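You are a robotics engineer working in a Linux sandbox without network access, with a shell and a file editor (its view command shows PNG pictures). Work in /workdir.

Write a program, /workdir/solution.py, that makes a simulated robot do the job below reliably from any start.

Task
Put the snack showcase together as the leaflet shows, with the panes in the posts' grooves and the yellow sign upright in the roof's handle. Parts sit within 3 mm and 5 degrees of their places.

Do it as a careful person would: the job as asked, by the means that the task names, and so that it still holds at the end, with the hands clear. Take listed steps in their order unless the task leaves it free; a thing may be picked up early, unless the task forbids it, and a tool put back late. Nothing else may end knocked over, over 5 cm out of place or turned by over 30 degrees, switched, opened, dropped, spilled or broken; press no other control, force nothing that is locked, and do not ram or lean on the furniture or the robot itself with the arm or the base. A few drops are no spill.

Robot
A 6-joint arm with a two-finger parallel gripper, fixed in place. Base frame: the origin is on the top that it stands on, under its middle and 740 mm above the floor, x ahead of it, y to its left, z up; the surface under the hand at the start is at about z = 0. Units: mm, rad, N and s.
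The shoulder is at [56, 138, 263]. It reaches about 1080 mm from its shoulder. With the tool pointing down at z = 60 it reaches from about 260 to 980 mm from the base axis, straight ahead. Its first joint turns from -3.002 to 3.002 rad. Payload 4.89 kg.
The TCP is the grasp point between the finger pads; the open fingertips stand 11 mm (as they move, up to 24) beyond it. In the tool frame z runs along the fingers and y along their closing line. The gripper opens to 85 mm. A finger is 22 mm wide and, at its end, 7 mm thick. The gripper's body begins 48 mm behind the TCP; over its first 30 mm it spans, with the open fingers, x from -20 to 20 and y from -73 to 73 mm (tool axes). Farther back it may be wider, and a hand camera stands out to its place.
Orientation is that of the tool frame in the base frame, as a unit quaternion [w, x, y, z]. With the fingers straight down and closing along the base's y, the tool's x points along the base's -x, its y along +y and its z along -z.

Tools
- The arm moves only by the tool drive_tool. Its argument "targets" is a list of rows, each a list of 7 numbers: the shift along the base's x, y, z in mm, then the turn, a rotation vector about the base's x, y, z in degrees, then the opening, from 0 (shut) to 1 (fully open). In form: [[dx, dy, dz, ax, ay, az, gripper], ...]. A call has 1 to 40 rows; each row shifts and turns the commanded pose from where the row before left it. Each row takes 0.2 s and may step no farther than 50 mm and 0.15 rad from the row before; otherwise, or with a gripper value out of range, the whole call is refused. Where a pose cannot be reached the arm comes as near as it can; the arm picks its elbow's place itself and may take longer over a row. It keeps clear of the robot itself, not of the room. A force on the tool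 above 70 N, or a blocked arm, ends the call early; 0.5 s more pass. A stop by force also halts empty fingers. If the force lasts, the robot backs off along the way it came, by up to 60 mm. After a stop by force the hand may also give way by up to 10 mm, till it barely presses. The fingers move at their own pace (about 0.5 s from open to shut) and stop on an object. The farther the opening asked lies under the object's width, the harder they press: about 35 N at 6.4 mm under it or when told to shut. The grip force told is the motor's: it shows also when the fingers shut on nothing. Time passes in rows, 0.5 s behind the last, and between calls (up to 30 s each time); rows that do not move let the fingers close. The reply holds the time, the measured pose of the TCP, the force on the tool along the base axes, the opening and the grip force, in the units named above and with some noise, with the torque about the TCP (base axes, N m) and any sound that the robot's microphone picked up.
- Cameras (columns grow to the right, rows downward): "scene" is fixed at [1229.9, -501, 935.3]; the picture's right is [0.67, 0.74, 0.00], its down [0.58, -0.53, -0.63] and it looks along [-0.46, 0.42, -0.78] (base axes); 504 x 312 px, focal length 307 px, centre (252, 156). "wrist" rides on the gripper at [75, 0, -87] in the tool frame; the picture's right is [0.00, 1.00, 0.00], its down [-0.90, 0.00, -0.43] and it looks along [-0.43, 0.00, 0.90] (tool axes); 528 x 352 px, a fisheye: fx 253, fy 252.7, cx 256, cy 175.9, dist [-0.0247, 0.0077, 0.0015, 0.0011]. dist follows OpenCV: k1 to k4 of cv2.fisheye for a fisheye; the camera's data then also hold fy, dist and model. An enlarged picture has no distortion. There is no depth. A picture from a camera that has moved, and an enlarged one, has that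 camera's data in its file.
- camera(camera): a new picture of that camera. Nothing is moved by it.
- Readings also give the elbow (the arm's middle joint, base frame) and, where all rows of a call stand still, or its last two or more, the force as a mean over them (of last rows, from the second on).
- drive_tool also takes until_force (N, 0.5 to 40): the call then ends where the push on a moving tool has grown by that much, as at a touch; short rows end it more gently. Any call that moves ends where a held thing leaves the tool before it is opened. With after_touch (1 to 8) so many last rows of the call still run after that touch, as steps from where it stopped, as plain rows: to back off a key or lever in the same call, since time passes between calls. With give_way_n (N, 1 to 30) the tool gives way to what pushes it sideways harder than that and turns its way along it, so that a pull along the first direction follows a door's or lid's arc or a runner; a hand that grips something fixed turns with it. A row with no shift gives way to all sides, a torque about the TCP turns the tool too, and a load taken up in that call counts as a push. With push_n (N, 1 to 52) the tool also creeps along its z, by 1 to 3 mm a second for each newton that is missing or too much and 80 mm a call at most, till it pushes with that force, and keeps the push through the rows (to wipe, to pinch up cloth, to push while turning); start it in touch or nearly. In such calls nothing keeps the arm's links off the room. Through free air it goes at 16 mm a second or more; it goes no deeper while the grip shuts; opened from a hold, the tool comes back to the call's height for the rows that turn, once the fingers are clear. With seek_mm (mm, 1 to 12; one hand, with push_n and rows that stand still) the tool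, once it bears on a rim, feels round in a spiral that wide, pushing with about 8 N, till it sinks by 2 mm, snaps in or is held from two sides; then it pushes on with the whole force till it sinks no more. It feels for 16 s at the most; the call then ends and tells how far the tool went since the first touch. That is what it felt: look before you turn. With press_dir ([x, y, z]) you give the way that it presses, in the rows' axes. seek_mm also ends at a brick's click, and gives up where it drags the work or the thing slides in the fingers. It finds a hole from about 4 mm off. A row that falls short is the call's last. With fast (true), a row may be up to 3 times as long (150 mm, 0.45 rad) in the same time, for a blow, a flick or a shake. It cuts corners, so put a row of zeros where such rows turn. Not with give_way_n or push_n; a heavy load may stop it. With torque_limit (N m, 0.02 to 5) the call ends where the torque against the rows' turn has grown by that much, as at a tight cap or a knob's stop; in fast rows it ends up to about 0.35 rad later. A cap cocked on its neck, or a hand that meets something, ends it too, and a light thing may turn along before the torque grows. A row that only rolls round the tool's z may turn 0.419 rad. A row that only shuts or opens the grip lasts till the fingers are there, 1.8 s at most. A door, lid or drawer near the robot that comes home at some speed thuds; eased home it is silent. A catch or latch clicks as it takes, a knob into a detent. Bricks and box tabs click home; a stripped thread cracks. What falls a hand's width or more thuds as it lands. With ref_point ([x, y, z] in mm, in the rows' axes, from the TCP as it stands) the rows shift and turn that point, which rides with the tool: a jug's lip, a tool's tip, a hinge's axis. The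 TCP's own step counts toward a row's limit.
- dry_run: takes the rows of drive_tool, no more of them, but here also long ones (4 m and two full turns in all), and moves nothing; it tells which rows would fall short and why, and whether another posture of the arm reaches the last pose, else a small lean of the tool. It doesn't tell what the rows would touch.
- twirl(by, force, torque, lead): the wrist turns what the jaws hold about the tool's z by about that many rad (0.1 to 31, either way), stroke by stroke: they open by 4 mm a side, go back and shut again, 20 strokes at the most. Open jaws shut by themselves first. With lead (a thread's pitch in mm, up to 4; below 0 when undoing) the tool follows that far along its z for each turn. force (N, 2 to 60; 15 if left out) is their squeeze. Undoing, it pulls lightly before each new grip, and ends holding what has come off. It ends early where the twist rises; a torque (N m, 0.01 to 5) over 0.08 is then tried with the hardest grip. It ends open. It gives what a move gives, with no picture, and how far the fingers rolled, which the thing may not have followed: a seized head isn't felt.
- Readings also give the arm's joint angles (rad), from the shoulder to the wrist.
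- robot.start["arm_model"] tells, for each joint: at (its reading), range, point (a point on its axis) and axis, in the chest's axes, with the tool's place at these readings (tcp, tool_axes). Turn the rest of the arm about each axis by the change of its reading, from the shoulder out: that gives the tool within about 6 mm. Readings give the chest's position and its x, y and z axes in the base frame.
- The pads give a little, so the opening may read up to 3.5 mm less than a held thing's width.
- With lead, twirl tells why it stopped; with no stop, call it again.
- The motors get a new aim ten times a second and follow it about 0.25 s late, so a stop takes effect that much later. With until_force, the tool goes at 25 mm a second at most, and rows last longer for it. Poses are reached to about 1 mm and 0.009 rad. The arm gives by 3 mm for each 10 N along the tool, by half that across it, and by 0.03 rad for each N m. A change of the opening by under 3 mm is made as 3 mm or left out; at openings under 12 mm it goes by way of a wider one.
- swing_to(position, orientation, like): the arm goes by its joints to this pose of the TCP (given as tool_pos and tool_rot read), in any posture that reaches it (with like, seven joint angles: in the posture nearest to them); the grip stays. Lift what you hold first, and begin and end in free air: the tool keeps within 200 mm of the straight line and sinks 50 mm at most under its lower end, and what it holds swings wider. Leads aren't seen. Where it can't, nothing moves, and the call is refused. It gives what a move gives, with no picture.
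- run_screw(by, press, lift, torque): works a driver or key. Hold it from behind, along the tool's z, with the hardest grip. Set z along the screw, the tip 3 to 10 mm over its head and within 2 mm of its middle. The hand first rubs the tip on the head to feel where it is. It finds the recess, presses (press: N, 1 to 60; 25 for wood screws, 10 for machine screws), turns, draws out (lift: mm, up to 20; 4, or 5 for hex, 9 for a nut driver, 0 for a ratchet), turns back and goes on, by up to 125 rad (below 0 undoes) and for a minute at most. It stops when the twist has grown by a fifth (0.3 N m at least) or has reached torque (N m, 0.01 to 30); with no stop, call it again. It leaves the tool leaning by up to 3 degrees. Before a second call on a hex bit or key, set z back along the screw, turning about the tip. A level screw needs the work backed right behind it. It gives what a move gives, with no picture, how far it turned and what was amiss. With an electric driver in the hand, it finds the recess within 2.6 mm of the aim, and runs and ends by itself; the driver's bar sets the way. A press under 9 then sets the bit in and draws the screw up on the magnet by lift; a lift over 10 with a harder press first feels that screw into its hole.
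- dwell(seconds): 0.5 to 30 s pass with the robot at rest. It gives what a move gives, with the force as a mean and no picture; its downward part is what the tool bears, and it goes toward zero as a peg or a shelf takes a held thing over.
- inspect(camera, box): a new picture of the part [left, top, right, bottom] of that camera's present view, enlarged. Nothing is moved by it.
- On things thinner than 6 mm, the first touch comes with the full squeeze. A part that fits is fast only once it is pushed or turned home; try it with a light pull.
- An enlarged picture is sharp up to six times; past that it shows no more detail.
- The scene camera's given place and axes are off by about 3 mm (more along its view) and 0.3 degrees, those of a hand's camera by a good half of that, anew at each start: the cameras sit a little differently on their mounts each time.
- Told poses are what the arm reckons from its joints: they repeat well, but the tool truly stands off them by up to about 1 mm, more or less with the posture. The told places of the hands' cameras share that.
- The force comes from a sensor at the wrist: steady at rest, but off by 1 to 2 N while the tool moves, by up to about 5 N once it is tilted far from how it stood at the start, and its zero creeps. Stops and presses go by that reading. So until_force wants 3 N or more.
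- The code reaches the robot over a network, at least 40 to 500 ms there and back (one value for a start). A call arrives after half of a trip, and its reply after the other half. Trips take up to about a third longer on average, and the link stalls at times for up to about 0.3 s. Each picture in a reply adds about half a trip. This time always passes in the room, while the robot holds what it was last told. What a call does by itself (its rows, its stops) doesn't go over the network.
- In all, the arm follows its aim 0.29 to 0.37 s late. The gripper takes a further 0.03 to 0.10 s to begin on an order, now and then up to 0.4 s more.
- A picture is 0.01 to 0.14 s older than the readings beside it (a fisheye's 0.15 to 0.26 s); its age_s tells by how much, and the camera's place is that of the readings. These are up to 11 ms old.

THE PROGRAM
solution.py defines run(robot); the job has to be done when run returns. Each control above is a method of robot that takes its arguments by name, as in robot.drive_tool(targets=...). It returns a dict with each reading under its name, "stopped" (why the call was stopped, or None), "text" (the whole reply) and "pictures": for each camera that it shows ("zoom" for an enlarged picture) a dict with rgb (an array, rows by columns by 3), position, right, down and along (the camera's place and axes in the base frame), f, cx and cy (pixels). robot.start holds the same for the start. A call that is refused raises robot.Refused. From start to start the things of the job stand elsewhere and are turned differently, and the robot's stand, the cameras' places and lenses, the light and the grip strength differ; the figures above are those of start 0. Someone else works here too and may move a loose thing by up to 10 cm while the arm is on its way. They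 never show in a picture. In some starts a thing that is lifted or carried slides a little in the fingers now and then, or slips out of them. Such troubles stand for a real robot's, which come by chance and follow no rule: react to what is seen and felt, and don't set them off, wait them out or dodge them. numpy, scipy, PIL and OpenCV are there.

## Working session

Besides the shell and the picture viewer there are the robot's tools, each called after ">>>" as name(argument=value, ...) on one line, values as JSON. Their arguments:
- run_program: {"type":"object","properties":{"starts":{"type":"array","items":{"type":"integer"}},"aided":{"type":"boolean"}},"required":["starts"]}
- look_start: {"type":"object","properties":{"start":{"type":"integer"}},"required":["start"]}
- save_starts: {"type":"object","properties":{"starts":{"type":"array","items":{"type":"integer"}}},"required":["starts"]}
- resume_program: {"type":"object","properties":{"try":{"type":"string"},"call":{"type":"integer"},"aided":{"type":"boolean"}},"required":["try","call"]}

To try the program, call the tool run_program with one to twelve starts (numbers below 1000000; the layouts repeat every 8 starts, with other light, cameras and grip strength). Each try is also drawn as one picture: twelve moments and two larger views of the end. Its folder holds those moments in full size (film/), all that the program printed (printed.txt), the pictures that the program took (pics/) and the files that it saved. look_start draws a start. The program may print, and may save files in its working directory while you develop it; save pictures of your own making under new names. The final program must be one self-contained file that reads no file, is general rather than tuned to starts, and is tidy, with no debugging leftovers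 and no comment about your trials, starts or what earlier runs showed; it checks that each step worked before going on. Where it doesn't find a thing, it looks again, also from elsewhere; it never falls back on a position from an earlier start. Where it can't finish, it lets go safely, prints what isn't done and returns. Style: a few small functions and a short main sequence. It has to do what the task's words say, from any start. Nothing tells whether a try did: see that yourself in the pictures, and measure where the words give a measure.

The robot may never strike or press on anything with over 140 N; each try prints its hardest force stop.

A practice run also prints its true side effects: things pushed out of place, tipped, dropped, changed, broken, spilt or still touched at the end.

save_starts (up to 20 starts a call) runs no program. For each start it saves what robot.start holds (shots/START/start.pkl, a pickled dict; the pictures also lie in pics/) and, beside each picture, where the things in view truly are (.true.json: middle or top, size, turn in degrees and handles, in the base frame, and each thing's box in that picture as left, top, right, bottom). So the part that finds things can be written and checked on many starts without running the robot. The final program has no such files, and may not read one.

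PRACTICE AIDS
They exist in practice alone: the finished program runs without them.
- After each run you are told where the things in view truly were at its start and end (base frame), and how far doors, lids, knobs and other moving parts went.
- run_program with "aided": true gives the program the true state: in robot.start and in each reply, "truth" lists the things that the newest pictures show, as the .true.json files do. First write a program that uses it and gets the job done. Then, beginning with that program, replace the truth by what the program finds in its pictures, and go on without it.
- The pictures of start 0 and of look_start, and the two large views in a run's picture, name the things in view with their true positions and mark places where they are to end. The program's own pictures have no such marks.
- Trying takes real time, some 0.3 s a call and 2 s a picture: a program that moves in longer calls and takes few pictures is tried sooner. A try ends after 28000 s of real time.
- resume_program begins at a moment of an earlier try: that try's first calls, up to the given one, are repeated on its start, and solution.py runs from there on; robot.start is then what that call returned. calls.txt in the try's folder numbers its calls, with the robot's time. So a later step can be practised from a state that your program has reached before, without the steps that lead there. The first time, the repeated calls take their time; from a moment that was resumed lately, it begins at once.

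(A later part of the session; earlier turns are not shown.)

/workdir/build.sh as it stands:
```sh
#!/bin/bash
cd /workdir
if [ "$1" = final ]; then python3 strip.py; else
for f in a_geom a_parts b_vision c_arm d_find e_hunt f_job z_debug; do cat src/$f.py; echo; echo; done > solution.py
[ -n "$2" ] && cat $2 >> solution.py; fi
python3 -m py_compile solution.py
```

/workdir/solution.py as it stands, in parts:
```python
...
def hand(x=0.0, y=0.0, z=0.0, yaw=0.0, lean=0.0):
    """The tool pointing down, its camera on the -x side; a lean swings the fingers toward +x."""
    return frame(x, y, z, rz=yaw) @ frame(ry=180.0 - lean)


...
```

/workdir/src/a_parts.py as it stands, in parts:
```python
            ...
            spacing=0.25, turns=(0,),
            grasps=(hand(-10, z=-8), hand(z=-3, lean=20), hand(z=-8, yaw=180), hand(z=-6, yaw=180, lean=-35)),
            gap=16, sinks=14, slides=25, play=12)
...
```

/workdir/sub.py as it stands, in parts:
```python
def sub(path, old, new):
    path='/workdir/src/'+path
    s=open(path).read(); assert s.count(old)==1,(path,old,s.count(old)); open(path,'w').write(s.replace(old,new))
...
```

```bash
cd /workdir && cat src/b_vision.py src/d_find.py
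```

```text
# ---------------------------------------------------------------- fitting edge models to pictures

class View:
    """A picture from the hand, with its camera's pose corrected by the calibrated mount."""

    def __init__(self, picture, mount, gap, tool=None):
        told = np.eye(4)
        told[:3] = np.column_stack([picture[key] for key in ("right", "down", "along", "position")])
        self.lens, self.tool = picture, told @ inv(CAMERA) if tool is None else tool
        self.camera, self.hidden = self.tool @ CAMERA @ mount, gripper_boxes(self.tool, gap)
        self.image = cv2.GaussianBlur(np.sqrt(picture["rgb"].astype(np.float32) + 8) * 16, (0, 0), 0.6)

    def project(self, points):
        """The pixels at which the points appear."""
        lens, (x, y, z) = self.lens, np.moveaxis(moved(inv(self.camera), points), -1, 0)
        if "dist" in lens:
            off_axis = np.maximum(np.hypot(x, y), 1e-9)
            angle = np.arctan2(off_axis, z)
            scale = angle * np.polyval([*lens["dist"][::-1], 1.0], angle ** 2) / off_axis
        else:
            scale = 1 / np.maximum(z, 1e-3)
        across, down = lens["f"] * x * scale, lens.get("fy", lens["f"]) * y * scale
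        return np.stack([across + lens["cx"], down + lens["cy"]], -1) - 0.5

    def sample(self, pixels):
        """The colours at these pixels."""
        flat = pixels.reshape(len(pixels), -1, 2).astype(np.float32)
        colours = cv2.remap(self.image, flat, None, cv2.INTER_LINEAR, borderMode=cv2.BORDER_REPLICATE)
        return colours.reshape(*pixels.shape[:-1], 3)

    def shows(self, points, boxes=()):
        """Which points lie inside the picture and behind none of the boxes (pose, low, high)."""
        pixels = self.project(points)
        seen = np.all((pixels > 3) & (pixels < np.array(self.image.shape[1::-1]) - 4), -1)
        for pose, low, high in [*self.hidden, *boxes]:
            eye, ends = moved(inv(pose), self.camera[:3, 3]), moved(inv(pose), points.reshape(-1, 3))
            cuts = (np.array([low, high]) - eye)[:, None] / (ends - eye + 1e-9)
            seen &= (cuts.min(0).max(-1).clip(0) > cuts.max(0).min(-1).clip(None, 1)).reshape(seen.shape)
        return seen


def gripper_boxes(tool, gap):
    """What of the hand itself can stand in the camera's way."""
    tip, inner = fingertip(gap) + 1, gap / 2 - 1
    boxes = [(tool, (-40, -75, -120), (21, 75, -46))]
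    knuckle = np.linspace((inner + 28, tip - 43), (68, -54), 4)
    for side in (tool, tool @ frame(rz=180)):
        boxes += [(side, (-12, inner, -60), (12, inner + 10, tip)),
                  (side, (-12, inner, -60), (12, inner + 19, tip - 12)),
                  (side, (-20, max(inner - 22, min(inner, 10)), -60), (20, inner + 20, tip - 42))]
        boxes += [(side, (-14, inner, -60), (14, y, z)) for y, z in knuckle]
    return boxes


def fingertip(gap):
    """How far the fingertips stand beyond the TCP."""
    return np.sqrt(57.15 ** 2 - (gap / 2 - 5.4) ** 2) - 33.0


def dots(edges, spacing):
    """Points along the edges, and the stretch of edge that each stands for."""
    points, stretches = [], []
    for a, b in edges:
        count = int(np.clip(np.linalg.norm(b - a) / spacing, 2, 24))
        points.append(a + np.outer((np.arange(count) + 1) / (count + 1), b - a))
        stretches.append(np.tile((b - a) / (count + 1), (count, 1)))
    return np.vstack(points), np.vstack(stretches)


class Probe:
    """The contrast across a model's edges in one view, as far to each side as `spans` can move them."""
    STEP = 0.5

    def __init__(self, view, edges, pose, spans, boxes=(), spacing=5.0):
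        points, stretches = dots(edges, spacing)
        seen = view.shows(moved(pose, points), boxes)
        if seen.sum() < 4:
            raise Trouble("too little of it is in view")
        self.view, self.points = view, points[seen]
        self.pixels = view.project(moved(pose, self.points))
        along = (view.project(moved(pose, self.points + stretches[seen] / 100)) - self.pixels) * 100
        length = np.linalg.norm(along, axis=1, keepdims=True) + 1e-9
        self.normals = along[:, ::-1] * (1, -1) / length
        self.slopes = np.stack([self.offsets(pose @ frame(*step)) * 100 for step in np.eye(6) / 100], -1)
        self.reach = int(min((np.abs(self.slopes) @ spans).max(), 120)) + 8
        across = np.arange(-self.reach, self.reach + 0.1, self.STEP)
        strip = (self.pixels[:, None, None] + across[:, None, None] * self.normals[:, None, None]
                 + np.linspace(-0.5, 0.5, 15)[:, None] * (along / length * length.clip(4, 24))[:, None, None])
        change = gaussian_filter1d(view.sample(strip).mean(2), 1.2, axis=1, order=1) / self.STEP
        self.contrast = np.linalg.norm(change, axis=-1)
        self.grain = np.clip(np.percentile(self.contrast, 30), 0.3, 1.2)

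    def offsets(self, pose):
        """How far, in pixels, this pose moves each point across its edge."""
        return np.sum((self.view.project(moved(pose, self.points)) - self.pixels) * self.normals, -1)

    def votes(self, steps, blur):
        """How well the edges are backed after each of these small steps of the pose."""
        strength = self.contrast / (self.contrast + 8 * self.grain)
        strength = maximum_filter1d(strength, 2 * int(blur / self.STEP) + 1, axis=1)
        total = np.zeros(len(steps))
        for row, slope in zip(strength, self.slopes):
            total += row.take(((steps @ slope + self.reach) / self.STEP + 0.5).astype(int), mode="clip")
        return total

    def peaks(self, width):
        """The offset of the best edge near each point, and whether there is one."""
        c = self.contrast
        across = np.arange(1, c.shape[1] - 1) * self.STEP - self.reach
        tops = (c[:, 1:-1] >= c[:, :-2]) & (c[:, 1:-1] > c[:, 2:]) & (c[:, 1:-1] > 3 * self.grain)
        worth = tops * c[:, 1:-1] * np.exp(-0.5 * (across / width) ** 2)
        best, rows = worth.argmax(1), np.arange(len(c))
        left, middle, right = (c[rows, best + k] for k in range(3))
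        fine = 0.5 * (left - right) / np.minimum(left - 2 * middle + right, -1e-6)
        return across[best] + fine.clip(-1, 1) * self.STEP, tops[rows, best] & (np.abs(across[best]) < 2.5 * width)


def search(views, edges, pose, spans, **options):
    """The best pose on a grid of steps within `spans`, and that grid's pitch."""
    probes = [Probe(view, edges, pose, spans, **options) for view in views]
    gains = np.sqrt(np.mean(np.vstack([p.slopes for p in probes]) ** 2, 0))
    pitch = 0.8
    while np.prod(2 * np.ceil(spans * gains / pitch) + 1) > 60000:
        pitch *= 1.15
    counts = np.ceil(spans * gains / pitch).astype(int)
    axes = [np.linspace(-span, span, 2 * count + 1) for span, count in zip(spans, counts)]
    steps = np.stack(np.meshgrid(*axes), -1).reshape(-1, 6)
    best = steps[np.argmax(sum(p.votes(steps, 0.6 * pitch) for p in probes) - 0.3 * steps ** 2 @ (spans + 1e-3) ** -2)]
    return pose @ frame(*best), spans / np.maximum(counts, 1)


def fit(views, edges, pose, spans, slack=0.0, **options):
    """The pose near `pose` at which the edges match the views, and the share of them that do.

    `spans` (x, y, z, rx, ry, rz) are searched; `slack` is given only to the final adjustment.
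    """
    spans, slack = np.array(spans, float), np.array(slack)
    pose, pitch = search(views, edges, pose, spans, **options)
    pose, _ = search(views, edges, pose, np.minimum(spans, 2.5 * pitch), **options)
    prior, total = 1 / np.maximum(spans + slack, 1e-4) ** 2, np.zeros(6)
    for width in (2.0, 1.5, 1.2, 1.0):
        probes = [Probe(view, edges, pose, np.zeros(6), **options) for view in views]
        offsets, found = np.hstack([p.peaks(width) for p in probes])
        slopes, step = np.vstack([p.slopes for p in probes]), np.zeros(6)
        for _ in range(4):
            weights = found / (1 + ((offsets - slopes @ step) / (0.5 * width)) ** 2)
            step = np.linalg.solve((slopes.T * weights) @ slopes + np.diag(prior),
                                   (slopes.T * weights) @ offsets - prior * total)
        pose, total = pose @ frame(*step), total + step
    return pose, np.mean(found * (np.abs(offsets - slopes @ step) < 1.2))


def best_fit(fits):
    return max(fits, key=lambda result: result[1])


# ---------------------------------------------------------------- spotting things by colour

CELL = 3.0
MAP_X, MAP_Y = np.meshgrid(np.arange(60, 1300, CELL), np.arange(-520, 400, CELL))


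def colour_maps(view, height):
    """The view laid flat on a level plane, as maps of how well each cell fits each material."""
    points = np.stack([MAP_X, MAP_Y, np.full_like(MAP_X, height)], -1)
    seen = view.shows(points)
    r, g, b = np.moveaxis(2 * np.log(cv2.GaussianBlur(view.sample(view.project(points)), (0, 0), 0.7)), -1, 0)
    warm, green = r - b, g - (r + b) / 2
    table = seen & (warm <= np.percentile(warm[seen], 30)) if seen.any() else ~seen
    warm, green = warm - np.median(warm[table]), green - np.median(green[table])

    def over(value, low, high):
        return np.clip((value - low) / (high - low), 0, 1).astype(np.float32) * seen

    thing = over(warm, 0.2, 0.33)
    return {"thing": thing + np.float32(0.5) * ~seen,
            "steel": thing * over(warm, 0.85, 0.7) * over(abs(green), 0.11, 0.07),
            "wood": thing * over(green, 0.0, 0.04) * np.maximum(over(warm, 0.65, 0.8), over(green, 0.04, 0.08)),
            "red": thing * over(green, -0.05, -0.1)}


def spot(view, part):
    """Level poses at which a patch of the part's colour and size lies in the view, the best first."""
    maps, (length, width) = colour_maps(view, part.rests), part.size[:2]
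    rows, columns = MAP_X.shape
    side = int(np.hypot(rows, columns))

    def box(image, margin):
        size = [2 * int(round((extent / 2 + margin) / CELL - 0.5)) + 1 for extent in (length, width)]
        return cv2.boxFilter(image, -1, size, normalize=False), size[0] * size[1]

    yaws, scores = np.arange(-90, 90, 4.0), []
    for yaw in yaws:
        turn = cv2.getRotationMatrix2D((columns / 2, rows / 2), yaw, 1)
        turn[:, 2] += (side - columns) / 2, (side - rows) / 2
        own, thing = (cv2.warpAffine(maps[key], turn, (side, side), borderValue=0.5 * (key == "thing"))
                      for key in (part.colour, "wood" if part.colour == "wood" else "thing"))
        (inside, cells), (near, few), (far, many) = box(own, -2), box(thing, 5), box(thing, 14)
        score = inside / cells - (far - near) / (many - few)
        scores.append(cv2.warpAffine(score, turn, (columns, rows), flags=cv2.WARP_INVERSE_MAP))
    best, turns, found = np.max(scores, 0), np.argmax(scores, 0), []
    while best.max() > 0.45 and len(found) < 6:
        cell = np.unravel_index(best.argmax(), best.shape)
        found.append((best[cell], frame(MAP_X[cell], MAP_Y[cell], part.rests, rz=yaws[turns[cell]])))
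        best[np.hypot(MAP_X - MAP_X[cell], MAP_Y - MAP_Y[cell]) < 0.9 * min(length, width) + 10] = 0
    return found


# ---------------------------------------------------------------- finding things

LOOKOUTS = [in_reach(hand(x, y, z, lean=lean)) for y in (-100, -260, 40)
            for x, z, lean in ((400, 430, -15), (640, 430, 0), (860, 400, 10))]


@dataclass
class Site:
    """What is known of the work place."""
    arm: Arm
    base: np.ndarray = None
    leaflet: float = 130.0                       # the y up to which the hand has room in front of the leaflet
    origin: np.ndarray = None                    # where the latest part was taken from
    bare: np.ndarray = None                      # a spot on the table that has been cleared
    failed: list = field(default_factory=list)   # poses of the tool in which a grasp came to nothing
    seen: dict = field(default_factory=dict)     # where things were last measured
    built: list = field(default_factory=list)    # the parts that are in, with their places
    stock: dict = field(default_factory=lambda: {part: list(spots) for part, spots in SPOTS.items()})


def box_of(part, pose, margin=1):
    """A box (pose, low, high) round the part."""
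    return pose, part.corners.min(0) - margin, part.corners.max(0) + margin


def covers(site):
    """Boxes round the parts that can hide the base."""
    arm = site.arm
    boxes = [box_of(part, site.base @ place) for part, place in site.built if part in (TRAY, POST)]
    return boxes + ([box_of(arm.held, arm.tool @ arm.hold)] if arm.held else [])


def face(arm, pose, distance, yaw, lean=0.0, slant=14.0):
    """Brings the camera to where it sees the pose's origin clear of the fingers."""
    tool = hand(yaw=yaw, lean=lean)
    ray = (tool @ frame(ry=-slant))[:3, 2]
    tool = frame(*(pose[:3, 3] - distance * ray - moved(tool, CAMERA[:3, 3]))) @ tool
    tool[1, 3] = min(tool[1, 3], arm.leftmost)
    travel(arm, overhead(arm, tool, arm.skyline))


def levelled(pose, height):
    return frame(*pose[:2, 3], height, rz=yaw_of(pose))


def measure(arm, edges, pose, spans, slack=(0, 0, 1.5, 0.3, 0.3, 0), **options):
    """Fits the edges in an enlarged picture from where the hand is."""
    view = arm.look(moved(pose, edges), margin=12 + spans[0])
    return fit([view], edges, pose, spans, slack, **options)


def look_over(site, part, pose):
    """Measures a thing from above, leaning out from the robot's foot where it lies close to that."""
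    lean, slant = (-20, 22) if pose[0, 3] < 430 else (0, 14)
    aside = 110 if part is BLOCK else 240 if site.arm.held is ROOF else 0    # to see past the posts or the roof
    face(site.arm, pose @ frame(y=-aside), 150 + 0.65 * max(part.size[:2]), yaw_of(pose), lean, slant)
    if part is not BASE:
        return measure(site.arm, part.edges, pose, (20, 20, 0, 0, 0, 7), boxes=[PLATE])
    # A wide search can take a pane's top for the base's edge, so a narrow one is made too.
    return best_fit(measure(site.arm, part.edges, pose, spans, boxes=covers(site))
                    for spans in ((6, 6, 0, 0, 0, 2), (20, 20, 0, 0, 0, 7)))


def candidates(view, part):
    """Rough poses of the part in a view: the clear ones from near to far, then the doubtful ones."""
    found = []
    for score, pose in spot(view, part):
        if part is RACK:
            pose = max((pose @ frame(rz=turn) for turn in (0, 90, -90, 180)), key=lambda p: sign_colour(view, p))
        try:
            score += fit([view], part.edges[:4], pose, (16, 16, 0, 0, 0, 6))[1]
        except Trouble:
            continue
        if score > 1.2:
            found.append((np.hypot(*pose[:2, 3]) if score > 1.45 else 1e4 / score, pose))
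    return [pose for _, pose in sorted(found, key=lambda pair: pair[0])]


def sign_colour(view, rack):
    """How yellow it is where the sign would stand in this rack."""
    points = moved(rack, [(x, y, 30) for x in range(-50, 51, 10) for y in range(-90, -40, 2)])
    _, green, blue = np.log(view.sample(view.project(points))).T
    return np.percentile(green - blue, 90)


def sightings(site, part):
    """Rough poses of a thing: where it was last seen, then from one lookout after another."""
    if part in site.seen:
        yield site.seen[part]
    for tool in [LOOKOUTS[part.lookout]] + LOOKOUTS:
        travel(site.arm, tool)
        yield from candidates(site.arm.look(), part)[:3]


def find(site, part):
    """The measured pose of a thing that stands on the table."""
    for rough in sightings(site, part):
        try:
            pose, support = look_over(site, part, rough)
        except Trouble:
            continue
        if support > (0.55 if part is RACK else 0.7):
            site.seen[part] = levelled(pose, part.rests)
            return site.seen[part]
    raise Trouble(f"no {part.name} is to be seen")


def see_post(site, part, guess):
    """A post is measured from just above its top."""
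    travel(site.arm, frame(*guess[:3, 3], rz=(yaw_of(guess) + 45) % 90 - 45) @ hand(z=45))
    guess = frame(*guess[:3, 3], rz=yaw_of(site.arm.tool))
    pose, support = measure(site.arm, part.close_edges, guess, (14, 10, 0, 0, 0, 3), (0, 0, 1, 1, 1, 0),
                            spacing=part.spacing, boxes=[box_of(BASE, site.base)])
    return levelled(pose, guess[2, 3]), support


def see_pane(site, part, guess):
    """A pane may lean a little in its slot. Its ends are too faint to be measured."""
    height = part.size[2]
    for aside in (-70, -35, 60):
        face(site.arm, guess @ frame(y=aside), 180, yaw_of(guess), 10)
        pose, support = measure(site.arm, part.edges, guess, (0, 9, 0, 0, 0, 0), (0, 0, 1, 2, 0.3, 0.3))
        if support > 0.75:
            break
    across = (inv(guess) @ pose)[1, 3]
    return guess @ frame(z=-height, rx=-np.degrees(across / height)) @ frame(z=height), support


def see_sign(site, part, guess):
    """The sign may lean in its slot and be shifted along it. One view alone can take the slot for its top."""
    top, views = frame(z=part.size[2]), []
    for aside in (-70, 60):
        face(site.arm, guess @ frame(y=aside), 200, yaw_of(guess), 10)
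        views.append(site.arm.look(moved(guess, outline(230, 30))))
    foot, support = best_fit(fit(views, moved(top, part.edges), guess @ inv(top) @ frame(along), (8, 0.5, 0, 7, 0, 0),
                                 (0, 0.5, 1, 1, 0.3, 0.3)) for along in range(-60, 61, 15))
    return foot @ top, support


def views_of(arm, pose, distance, edges):
    """Pictures of the edges from three sides."""
    views, yaw = [], (yaw_of(pose) + 90) % 180 - 90
    for x, y in ((0.1, -0.35), (-0.3, 0), (0.1, 0.35)):
        aim = frame(*pose[:3, 3], rz=yaw) @ frame(x * distance, y * distance)
        face(arm, aim, distance, yaw, -20 * (aim[0, 3] < 430), 8)
        views.append(arm.look(moved(pose, edges)))
    return views


def survey(site, part, guess):
    """Measures a part's whole pose."""
    views = views_of(site.arm, guess, 140 + 0.65 * max(part.size[:2]), part.edges)
    return fit(views, part.edges, guess, (5, 5, 4, 2, 3, 2), 1.0)


def see(site, part, guess):
    """The measured pose of a part that stands about as guessed, or None if it is not there."""
    way = {POST: see_post, SHORT_PANE: see_pane, LONG_PANE: see_pane, SIGN: see_sign}.get(part, survey)
    pose, support = way(site, part, guess)
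    note("see", part.name, numbers(inv(guess) @ pose), support)
    return pose if support > 0.68 else None


def locate(site, part):
    """The pose of the next part of this kind, on the table or in its holder."""
    if part not in HOLDERS:
        return find(site, part)
    holder, spots = find(site, HOLDERS[part]), site.stock[part]
    for _ in range(len(spots)):
        pose = see(site, part, holder @ spots[0])
        if pose is not None:
            return pose
        spots.append(spots.pop(0))
    raise Trouble(f"no {part.name} is to be seen")


def base_stayed(site):
    """Tells from above the next place whether the base is still where it was."""
    pose, support = fit([site.arm.look()], BASE.edges, site.base, (5, 5, 0, 0, 0, 2), (0, 0, 1, 0, 0, 0),
                        boxes=covers(site))
    note("base", numbers(inv(site.base) @ pose), support)
    return support > 0.55 and apart(levelled(pose, BASE.rests), site.base) < 2.2


def follow_base(site):
    """Measures the base anew; the earlier, finer measurement stays unless the base has been pushed."""
    pose, support = look_over(site, BASE, site.base)
    pose = levelled(pose, BASE.rests)
    note("follow", numbers(inv(site.base) @ pose), support)
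    if support > 0.88 and np.abs(moved(pose, BASE.corners) - moved(site.base, BASE.corners)).max() > 1.3:
        site.base = site.seen[BASE] = pose


def calibrate_wrist(arm, base, least_support):
    """Finds how the camera sits on its mount, from the fingers and from the base seen from three sides."""
    sights = []
    for yaw in (90, 0, -90):
        face(arm, base, 360 if yaw == 0 else 300, yaw_of(base) + yaw)
        view = arm.look(moved(base, BASE.edges))
        pose, support = fit([view], BASE.edges, base, (9, 9, 7, 0, 0, 2))
        if support < least_support:
            raise Trouble("the base is not to be seen where it was")
        sights.append((view, BASE.edges, pose))
    face(arm, base, 290, yaw_of(base) - 90, slant=30)
    view = arm.look(moved(arm.tool, FINGERS * (1, 0.95, 1) + (12, 0, 0)))
    view.hidden = []
    sights.append((view, FINGERS, fit([view], FINGERS, view.tool, (4, 4, 7, 0, 0, 0), 0.5, spacing=1.5)[0]))
    probes = [Probe(view, edges, pose, np.zeros(6), spacing=5 if edges is BASE.edges else 0.8)
              for view, edges, pose in sights]
    peaks = [probe.peaks(1.5) for probe in probes]

    def misfit(x):
        parts = [x[:3] / 4, x[3:6] / 0.4, x[9:11] / 0.1, [x[8] / 0.2]]
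        for probe, (offsets, found) in zip(probes, peaks):
            probe.view.camera = probe.view.tool @ CAMERA @ frame(*x[:6])
            pose = probe.view.tool if probe is probes[-1] else base @ frame(*x[6:])
            parts.append((probe.offsets(pose) - offsets)[found] * (0.5 if probe is probes[-1] else 1))
        return np.concatenate(parts)

    best = least_squares(misfit, np.zeros(12), loss="soft_l1", f_scale=0.3).x
    arm.mount = frame(*best[:6])
    return levelled(base @ frame(*best[6:]), BASE.rests)
```

```bash
cd /workdir && cat src/e_hunt.py src/z_debug.py strip.py; diff -r src tmp/src_067
```

```text
# ---------------------------------------------------------------- hunting for a part that has fallen

HUNTING_GROUNDS = [frame(x, y) for y in (-230, 20) for x in (340, 600, 860)]


def pixel_at(image, pixels, *layer):
    column, row = np.moveaxis((pixels + 0.5).clip(0, np.array(image.shape[:-3:-1]) - 1).astype(int), -1, 0)
    return image[(*layer, row, column)]


def edge_gauge(view):
    """A measure of how far the points of a rim lie from sharp edges that run its way."""
    (dx, dy), soft = ([cv2.Sobel(cv2.GaussianBlur(view.image, (0, 0), blur), cv2.CV_32F, *order)
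                       for order in ((1, 0), (0, 1))] for blur in (0.6, 3.0))
    edges = cv2.Canny(dx.astype(np.int16), dy.astype(np.int16), 20, 45, L2gradient=True) > 0
    edges &= np.hypot(dx, dy).max(-1) > 1.7 * np.hypot(*soft).max(-1)
    slope = np.take_along_axis(np.arctan2(dy, dx), np.hypot(dx, dy).argmax(-1)[..., None], -1)[..., 0]
    maps = [cv2.distanceTransform(np.uint8(~edges | (np.abs(np.cos(slope - k * np.pi / 8)) > 0.3)), cv2.DIST_L2, 3)
            for k in range(8)]
    maps = np.pad(maps, ((0, 0), (1, 1), (1, 1)), constant_values=5)

    def misfit(pixels, run, reach):
        direction = np.round(np.arctan2(run[..., 1], run[..., 0]) / (np.pi / 8)).astype(int) % 8
        return pixel_at(maps, pixels + 1, direction).clip(0, reach)

    return misfit


def tint_gauge(view):
    """A measure that is least where the inside of a rim is greener than its outside, and more like glass."""
    r, g, b = np.moveaxis(2 * np.log(cv2.GaussianBlur(view.image, (0, 0), 0.8)), -1, 0)
    table = b - r > np.percentile(b - r, 60)
    red, blue = (colour - g - np.median((colour - g)[table]) for colour in (r, b))
    tints = (0.6, 20 * red + 13.3 * blue), (0.4, 5 * np.log(np.hypot(red - 0.06, blue + 0.34) + 0.08))

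    def misfit(pixels, run, reach):
        inward = run[..., ::-1] * (1, -1) / (np.linalg.norm(run, axis=-1, keepdims=True) + 1e-9)
        inward *= reach * np.sign(np.sum(inward * (pixels.mean((1, 2), keepdims=True) - pixels), -1))[:, :, :1, None]
        return sum(weight * (pixel_at(tint, pixels + inward) - pixel_at(tint, pixels - inward)).clip(-1, 1)
                   for weight, tint in tints)

    return misfit


def placed(points, guesses):
    """The points as each guess (place, yaw and two tilts) puts them."""
    turns = Rotation.from_euler("ZYX", guesses[:, 3:], degrees=True).as_matrix()
    return points @ turns.transpose(0, 2, 1) + guesses[:, None, :3]


def likely_poses(views, gauge, edges, guesses, possible=lambda guesses: guesses):
    """The guesses nudged to where a rim fits all views, with their misfits; the best first."""
    dice, gauges = np.random.default_rng(0), [(view, gauge(view)) for view in views]
    rim = np.linspace(*edges.transpose(1, 0, 2), 11, axis=1)[:, 1::2]

    def misfits(tries, reach):
        points = placed(rim.reshape(-1, 3), tries).reshape(-1, *rim.shape)
        sights = ((view.project(points), misfit) for view, misfit in gauges)
        return np.mean([misfit(at, at[:, :, -1:] - at[:, :, :1], reach).mean((1, 2)) for at, misfit in sights], 0)

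    guesses = possible(guesses)
    guesses = guesses[np.argsort(misfits(guesses, 14))[:400]]
    for spread in np.geomspace(8, 0.3, 14):
        nudges = dice.normal(0, spread, (30, *guesses.shape)) * (dice.random((30, *guesses.shape)) < 0.5)
        tries = possible(np.vstack([guesses, *(guesses + nudges)]))
        costs = misfits(tries, 2 + spread).reshape(-1, len(guesses))
        guesses, costs = tries[costs.argmin(0) * len(guesses) + np.arange(len(guesses))], costs.min(0)
    for cost, (*place, yaw, pitch, roll) in zip(np.sort(costs), guesses[np.argsort(costs)]):
        yield frame(*place, rz=yaw) @ frame(ry=pitch) @ frame(rx=roll), cost


def scatter(centre, spans, count):
    """Guesses (place, yaw and two tilts) strewn round the centre."""
    return np.random.default_rng(0).uniform(-1, 1, (count, 6)) * spans + (*centre[:3, 3], yaw_of(centre), 0, 0)


def matches(views, part, centre, spans, parted):
    """Up to six fitted poses of the part that lie `parted` (x, y, z) from each other, each with its support."""
    found, guesses = [], scatter(centre, (*spans, 35, 35), 120000)
    guesses[::2, 4:] = 0
    guesses[:, 2] = guesses[:, 2].clip(part.rests)
    for guess, _ in likely_poses(views, edge_gauge, part.edges[:4], guesses):
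        new = all(np.any(np.abs(guess - other)[:3, 3] > parted) for other in found)
        if new and len(found) < 6 and guess[2, 3] > part.rests - 5:
            found.append(guess)
            with suppress(Trouble):
                yield fit(views, part.edges, guess, (1, 1, 1, 1, 1, 1), 2.0)


def crispness(views, part, pose):
    """The share of the edges that stand out sharply, as a rim does and the sheen inside it does not."""
    profiles = np.vstack([Probe(view, part.edges, pose, np.zeros(6)).contrast for view in views])
    return np.mean(profiles[:, 14:-14].max(1) > 3 * np.median(profiles, 1))


def strays(site, part, centre):
    """Measured poses of the parts of this kind that lie round the centre."""
    centre, (length, width) = frame(*centre[:2, 3], part.rests + 35), part.size[:2]
    far = views_of(site.arm, centre, 400, outline(420, 380))
    for rough, support in matches(far, part, centre, (180, 160, 55, 90), (25, 25, 200)):
        note("rough", numbers(rough), support)
        if support > 0.65:
            rough = levelled(rough, rough[2, 3] + 15)
            near = views_of(site.arm, rough, 140 + 0.65 * max(length, width), outline(length + 40, width + 40))
            for pose, support in matches(near, part, rough, (20, 20, 35, 10), (10, 10, 10)):
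                note("hunt", part.name, numbers(pose), support, crispness(near, part, pose))
                if support > 0.65 and crispness(near, part, pose) > 0.68:
                    yield levelled(pose, part.rests) if pose[2, 3] < part.rests + 4.5 else pose


def post_from(arm, lying):
    """A lying post's own frame; its foot is the darker end."""
    view = arm.look(moved(lying, LYING_POST.edges))

    def brightness(pose):
        return view.sample(view.project(moved(pose, [(x, y, 0) for x in range(55, 76, 4) for y in (-7, 7)]))).mean()

    return max(lying, lying @ frame(rz=180), key=brightness) @ POST_IN_LYING


def back_in_holder(site, part):
    """The pose of the part if it has dropped straight back."""
    return levelled(site.origin @ frame(z=-part.size[2]), part.rests)


def in_slot(site, part, pose):
    """The pose of a pane, measured finer if it stands in a slot of the rack."""
    along, across, _ = moved(inv(site.seen[RACK]) @ pose, (0, 0, -part.size[2]))
    slot = 33 * np.round(across / 33)
    if tilt_of(pose) > 9 or abs(across - slot) > 7 or abs(slot) > 66:
        return pose
    upright_there = site.seen[RACK] @ frame(along, slot, part.rests - RACK.rests)
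    pose = see(site, part, upright_there)
    return upright_there if pose is None else pose


def pane_poses(site, part, views, centre):
    """Poses of a pane's middle in which it rests on the table, on the rack or in a slot, and fits the views."""
    rim, rack = outline(*part.size[::2])[..., [0, 2, 1]], site.seen[RACK]
    points = np.linspace(*rim.transpose(1, 0, 2), 12).reshape(-1, 3)

    def resting(guesses):
        x, y, z = np.moveaxis(moved(inv(rack), placed(points, guesses)), -1, 0)
        slotted = (np.abs(guesses[:, 5:]) < 6) & (np.abs(y - 33 * np.round(y / 33)) < 5)
        floor = np.where((np.abs(x) < 70) & (np.abs(y) < 85), -20 * slotted, -RACK.rests)
        sunk = (floor - z).max(1)
        return guesses + np.outer(np.clip(0, sunk - 6, sunk + 2), np.eye(6)[2])

    others = [rack @ spot for kind in PANES for spot in site.stock[kind]]
    others += [site.base @ place for kind, place in site.built if kind in PANES]
    guesses = np.vstack([scatter(centre, (150, 150, 0, 25, 20, 90), 50000),
                         scatter(centre, (70, 60, 0, 3, 3, 22), 20000)])
    for pose, misfit in likely_poses(views, tint_gauge, rim, guesses, resting):
        if all(np.abs(moved(inv(other) @ pose, rim)[..., 1]).max() > 17 for other in others):
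            yield pose, misfit


def fallen_pane(site, part):
    """The pose of a pane that stands, leans or lies about the place that it was taken from; or None."""
    centre, views = levelled(site.origin @ frame(z=-part.size[2] / 2), 55), []
    with suppress(Trouble):
        find(site, RACK)
    for aside, lean in ((-260, 15), (-110, 15), (110, 15), (40, 38), (-60, 33)):
        face(site.arm, centre @ frame(y=aside), 380, yaw_of(centre), lean, 10)
        views.append(site.arm.look(moved(centre, outline(440, 380))))
    note("views", _dump(site, part, views, f"fallen{_t[1]}.pkl"))
    pose, misfit = next(pane_poses(site, part, views, centre), (None, 0))
    if misfit > -0.55:    # among other panes its tint hardly shows, but its top edge does
        return see(site, part, back_in_holder(site, part))
    note("fallen", numbers(pose), misfit)
    return in_slot(site, part, pose @ frame(rx=180 * (pose[2, 2] < 0)) @ frame(z=part.size[2] / 2))


def hunt(site, part, *centres):
    """The pose of a part that lies astray, sought round these centres and then all over the table; or None."""
    if part in SHEETS:
        return fallen_pane(site, part) if part in PANES and site.origin is not None else None
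    known = [site.base @ place for built, place in site.built if built is part]
    for centre in [*centres, *HUNTING_GROUNDS]:
        for pose in strays(site, LYING_POST if part is POST else part, centre):
            if all(apart(pose, other) > 12 for other in known):
                return post_from(site.arm, pose) if part is POST else pose
    return None




# ---- development only
import builtins as _b, pickle as _pickle
np.set_printoptions(precision=2, suppress=True, linewidth=200)
_n = [0]; _t = [0, 0]
def note(*a):
    with open("log.txt", "a") as f: _b.print(f"[{_t[1]}:{_t[0]:.0f}]", *[round(float(x), 2) if isinstance(x, (float, np.floating)) else x for x in a], file=f)
def print(*a):
    note("!!", *a); _b.print(*a)
def debug_plan(site): return PLAN[len(site.built):]
def debug_trouble(site, part, trouble):
    arm = site.arm
    note("   at", numbers(arm.tool)[:3], "gap", arm.gap, "F", arm.force, str(arm.stopped)[:90])
    arm.look(); arm.robot.camera(camera="scene")
_read = Arm.read
def _logged(self, reply):
    _read(self, reply); _t[0] = reply["t"]
    if self.stopped and "changed by as much" not in self.stopped or "thud" in reply.get("text", "") or (self.held and self.gap < 1): note("   reply:", reply["text"][:600].replace("\n", " | "))
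Arm.read = _logged
_Arm_init = Arm.__init__
class _Count:
    def __init__(self, robot): self._r = robot; self.start = robot.start; self.Refused = robot.Refused
    def __getattr__(self, name):
        def call(**k):
            _t[1] += 1
            return getattr(self._r, name)(**k)
        return call
Arm.__init__ = lambda self, robot: _Arm_init(self, _Count(robot))
_fit = fit
def fit(views, edges, pose, spans, *a, **k):
    out = _fit(views, edges, pose, spans, *a, **k)
    if "dist" not in views[0].lens:
        _n[0] += 1
        note(f"  fit{_n[0]} n={len(edges)}", out[0][:3, 3], round(yaw_of(out[0]), 2), "d", numbers(inv(pose) @ out[0]), f"sup {out[1]:.2f}")
        v = views[0]
        im = cv2.resize(np.ascontiguousarray(v.lens["rgb"][:, :, ::-1]), None, fx=1.5, fy=1.5, interpolation=cv2.INTER_CUBIC)
        P = moved(out[0], dots(edges, k.get("spacing", 5.0))[0]); P = P[v.shows(P, k.get("boxes", ()))]
        for u in v.project(P):
            cv2.circle(im, tuple(int(round(c * 16)) for c in ((u + .5) * 1.5 - .5)), 16, (255, 0, 255), -1, cv2.LINE_AA, 4)
        cv2.imwrite(f"fit{_n[0]:03d}.jpg", im, [cv2.IMWRITE_JPEG_QUALITY, 80])
    return out
def _dump(site, part, views, name):
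    r = site.arm.robot.camera(camera="wrist")
    T = r.get("truth") or []
    T = T["things"] if isinstance(T, dict) else T
    T = [t for t in T if "pane" in t["name"] or "sign" in t["name"]]
    _pickle.dump(dict(views=[(v.lens, site.arm.gap) for v in views], mount=site.arm.mount, rack=site.seen[RACK], block=site.seen[BLOCK], base=site.base,
                      part=part.name, built=len(site.built), origin=site.origin, truth=T, leftmost=site.arm.leftmost, leaflet=site.leaflet, bare=site.bare,
                      stock={p.name: s for p, s in site.stock.items()}, wide=r["pictures"]["wrist"], call=_t[1]), open(name, "wb"))
"""src/*.py -> solution.py without the development calls"""
import re
parts=[open(f'src/{n}.py').read().strip('\n') for n in ('a_geom','a_parts','b_vision','c_arm','d_find','e_hunt','f_job')]
text='\n\n\n'.join(parts)+'\n'
lines=[l.rstrip() for l in text.split('\n') if not re.match(r'\s*(note|debug_trouble)\(',l)]
text='\n'.join(lines).replace('debug_plan(site)','PLAN')
assert not re.search(r'\bnote\b|debug|_dump',text)
open('solution.py','w').write(text)
diff -r src/a_parts.py tmp/src_067/a_parts.py
28d27
<     slides: float = 0.0             # how far it can slide down in the fingers and still be held
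33d31
<         self.hover = self.sinks + max(32, self.slides + 15)    # the height over its place to which it is carried
48c46
<                 gap=16, sinks=130, slides=32)
---
>                 gap=16, sinks=130)
73c71
<             spacing=1.5, turns=(0, 90, -90, 180), gap=40, sinks=30, slides=32,
---
>             spacing=1.5, turns=(0, 90, -90, 180), gap=40, sinks=30,
83c81
<             gap=16, sinks=14, slides=25, play=12)
---
>             gap=16, sinks=14, play=12)
diff -r src/c_arm.py tmp/src_067/c_arm.py
150,151c150
<     part = arm.held
<     load = [moved(arm.hold, outline(*part.size[:2], z=-part.size[2] - part.slides))] if part else []
---
>     load = [moved(arm.hold, outline(*arm.held.size[:2], z=-arm.held.size[2]))] if arm.held else []
diff -r src/f_job.py tmp/src_067/f_job.py
286,287c286
<     travel(arm, raised(tool, 75), arm.skyline + 20)    # a pane that has turned in the fingers hangs low
<     site.origin = spot
---
>     travel(arm, raised(tool, 75), arm.skyline + 50)    # a pane that has turned in the fingers hangs low
293c292
<     arm.hold = hold_of(arm, spot, part.grasps[0])
---
>     arm.hold, site.origin = hold_of(arm, spot, part.grasps[0]), spot
297,310d295
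< def sound_pane(arm, target):
<     """Touches the pane's middle on a post's top, which tells how far it has slid in the fingers."""
<     part = arm.held
<     over_post = target @ frame(part.size[0] / 2 + 5) @ inv(arm.hold)
<     arm.go(raised(over_post, part.hover), step=30)
<     arm.feel(raised(over_post, part.sinks - 5))
<     slide = max(height_over(arm, target) - part.sinks, 0)
<     note("sound", height_over(arm, target) - part.sinks, arm.force)
<     arm.hold = arm.hold @ frame(z=-slide)
<     arm.go(raised(arm.tool, 20), step=16)
<     if slide > 20:
<         raise Trouble("it has slid to the fingertips")
< 
< 
336c321
<     carry(site, raised(site.base @ place @ inv(arm.hold), part.hover))
---
>     carry(site, raised(site.base @ place @ inv(arm.hold), part.sinks + 32))
340c325
<         carry(site, raised(site.base @ place @ inv(arm.hold), part.hover))
---
>         carry(site, raised(site.base @ place @ inv(arm.hold), part.sinks + 32))
343d327
<         sound_pane(arm, target)
454c438
<             lift(site, max(part.hover - height_over(arm, site.base @ place), 0))
---
>             lift(site, max(part.sinks + 32 - height_over(arm, site.base @ place), 0))
Only in tmp/src_067: solution.py
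```

```bash
cd /workdir && python3 - <<'E'
from sub import sub
sub('a_parts.py','grasps=(hand(-10, z=-8), hand(z=-3, lean=20)','grasps=(hand(-10, z=-11), hand(z=-3, lean=20)')
E
./build.sh final && awk 'length>120' solution.py; wc -l solution.py; mkdir -p tmp/src_070 && cp src/*.py solution.py tmp/src_070/; grep -n "note\|debug\|open(" solution.py
```

```text
1441 solution.py
```

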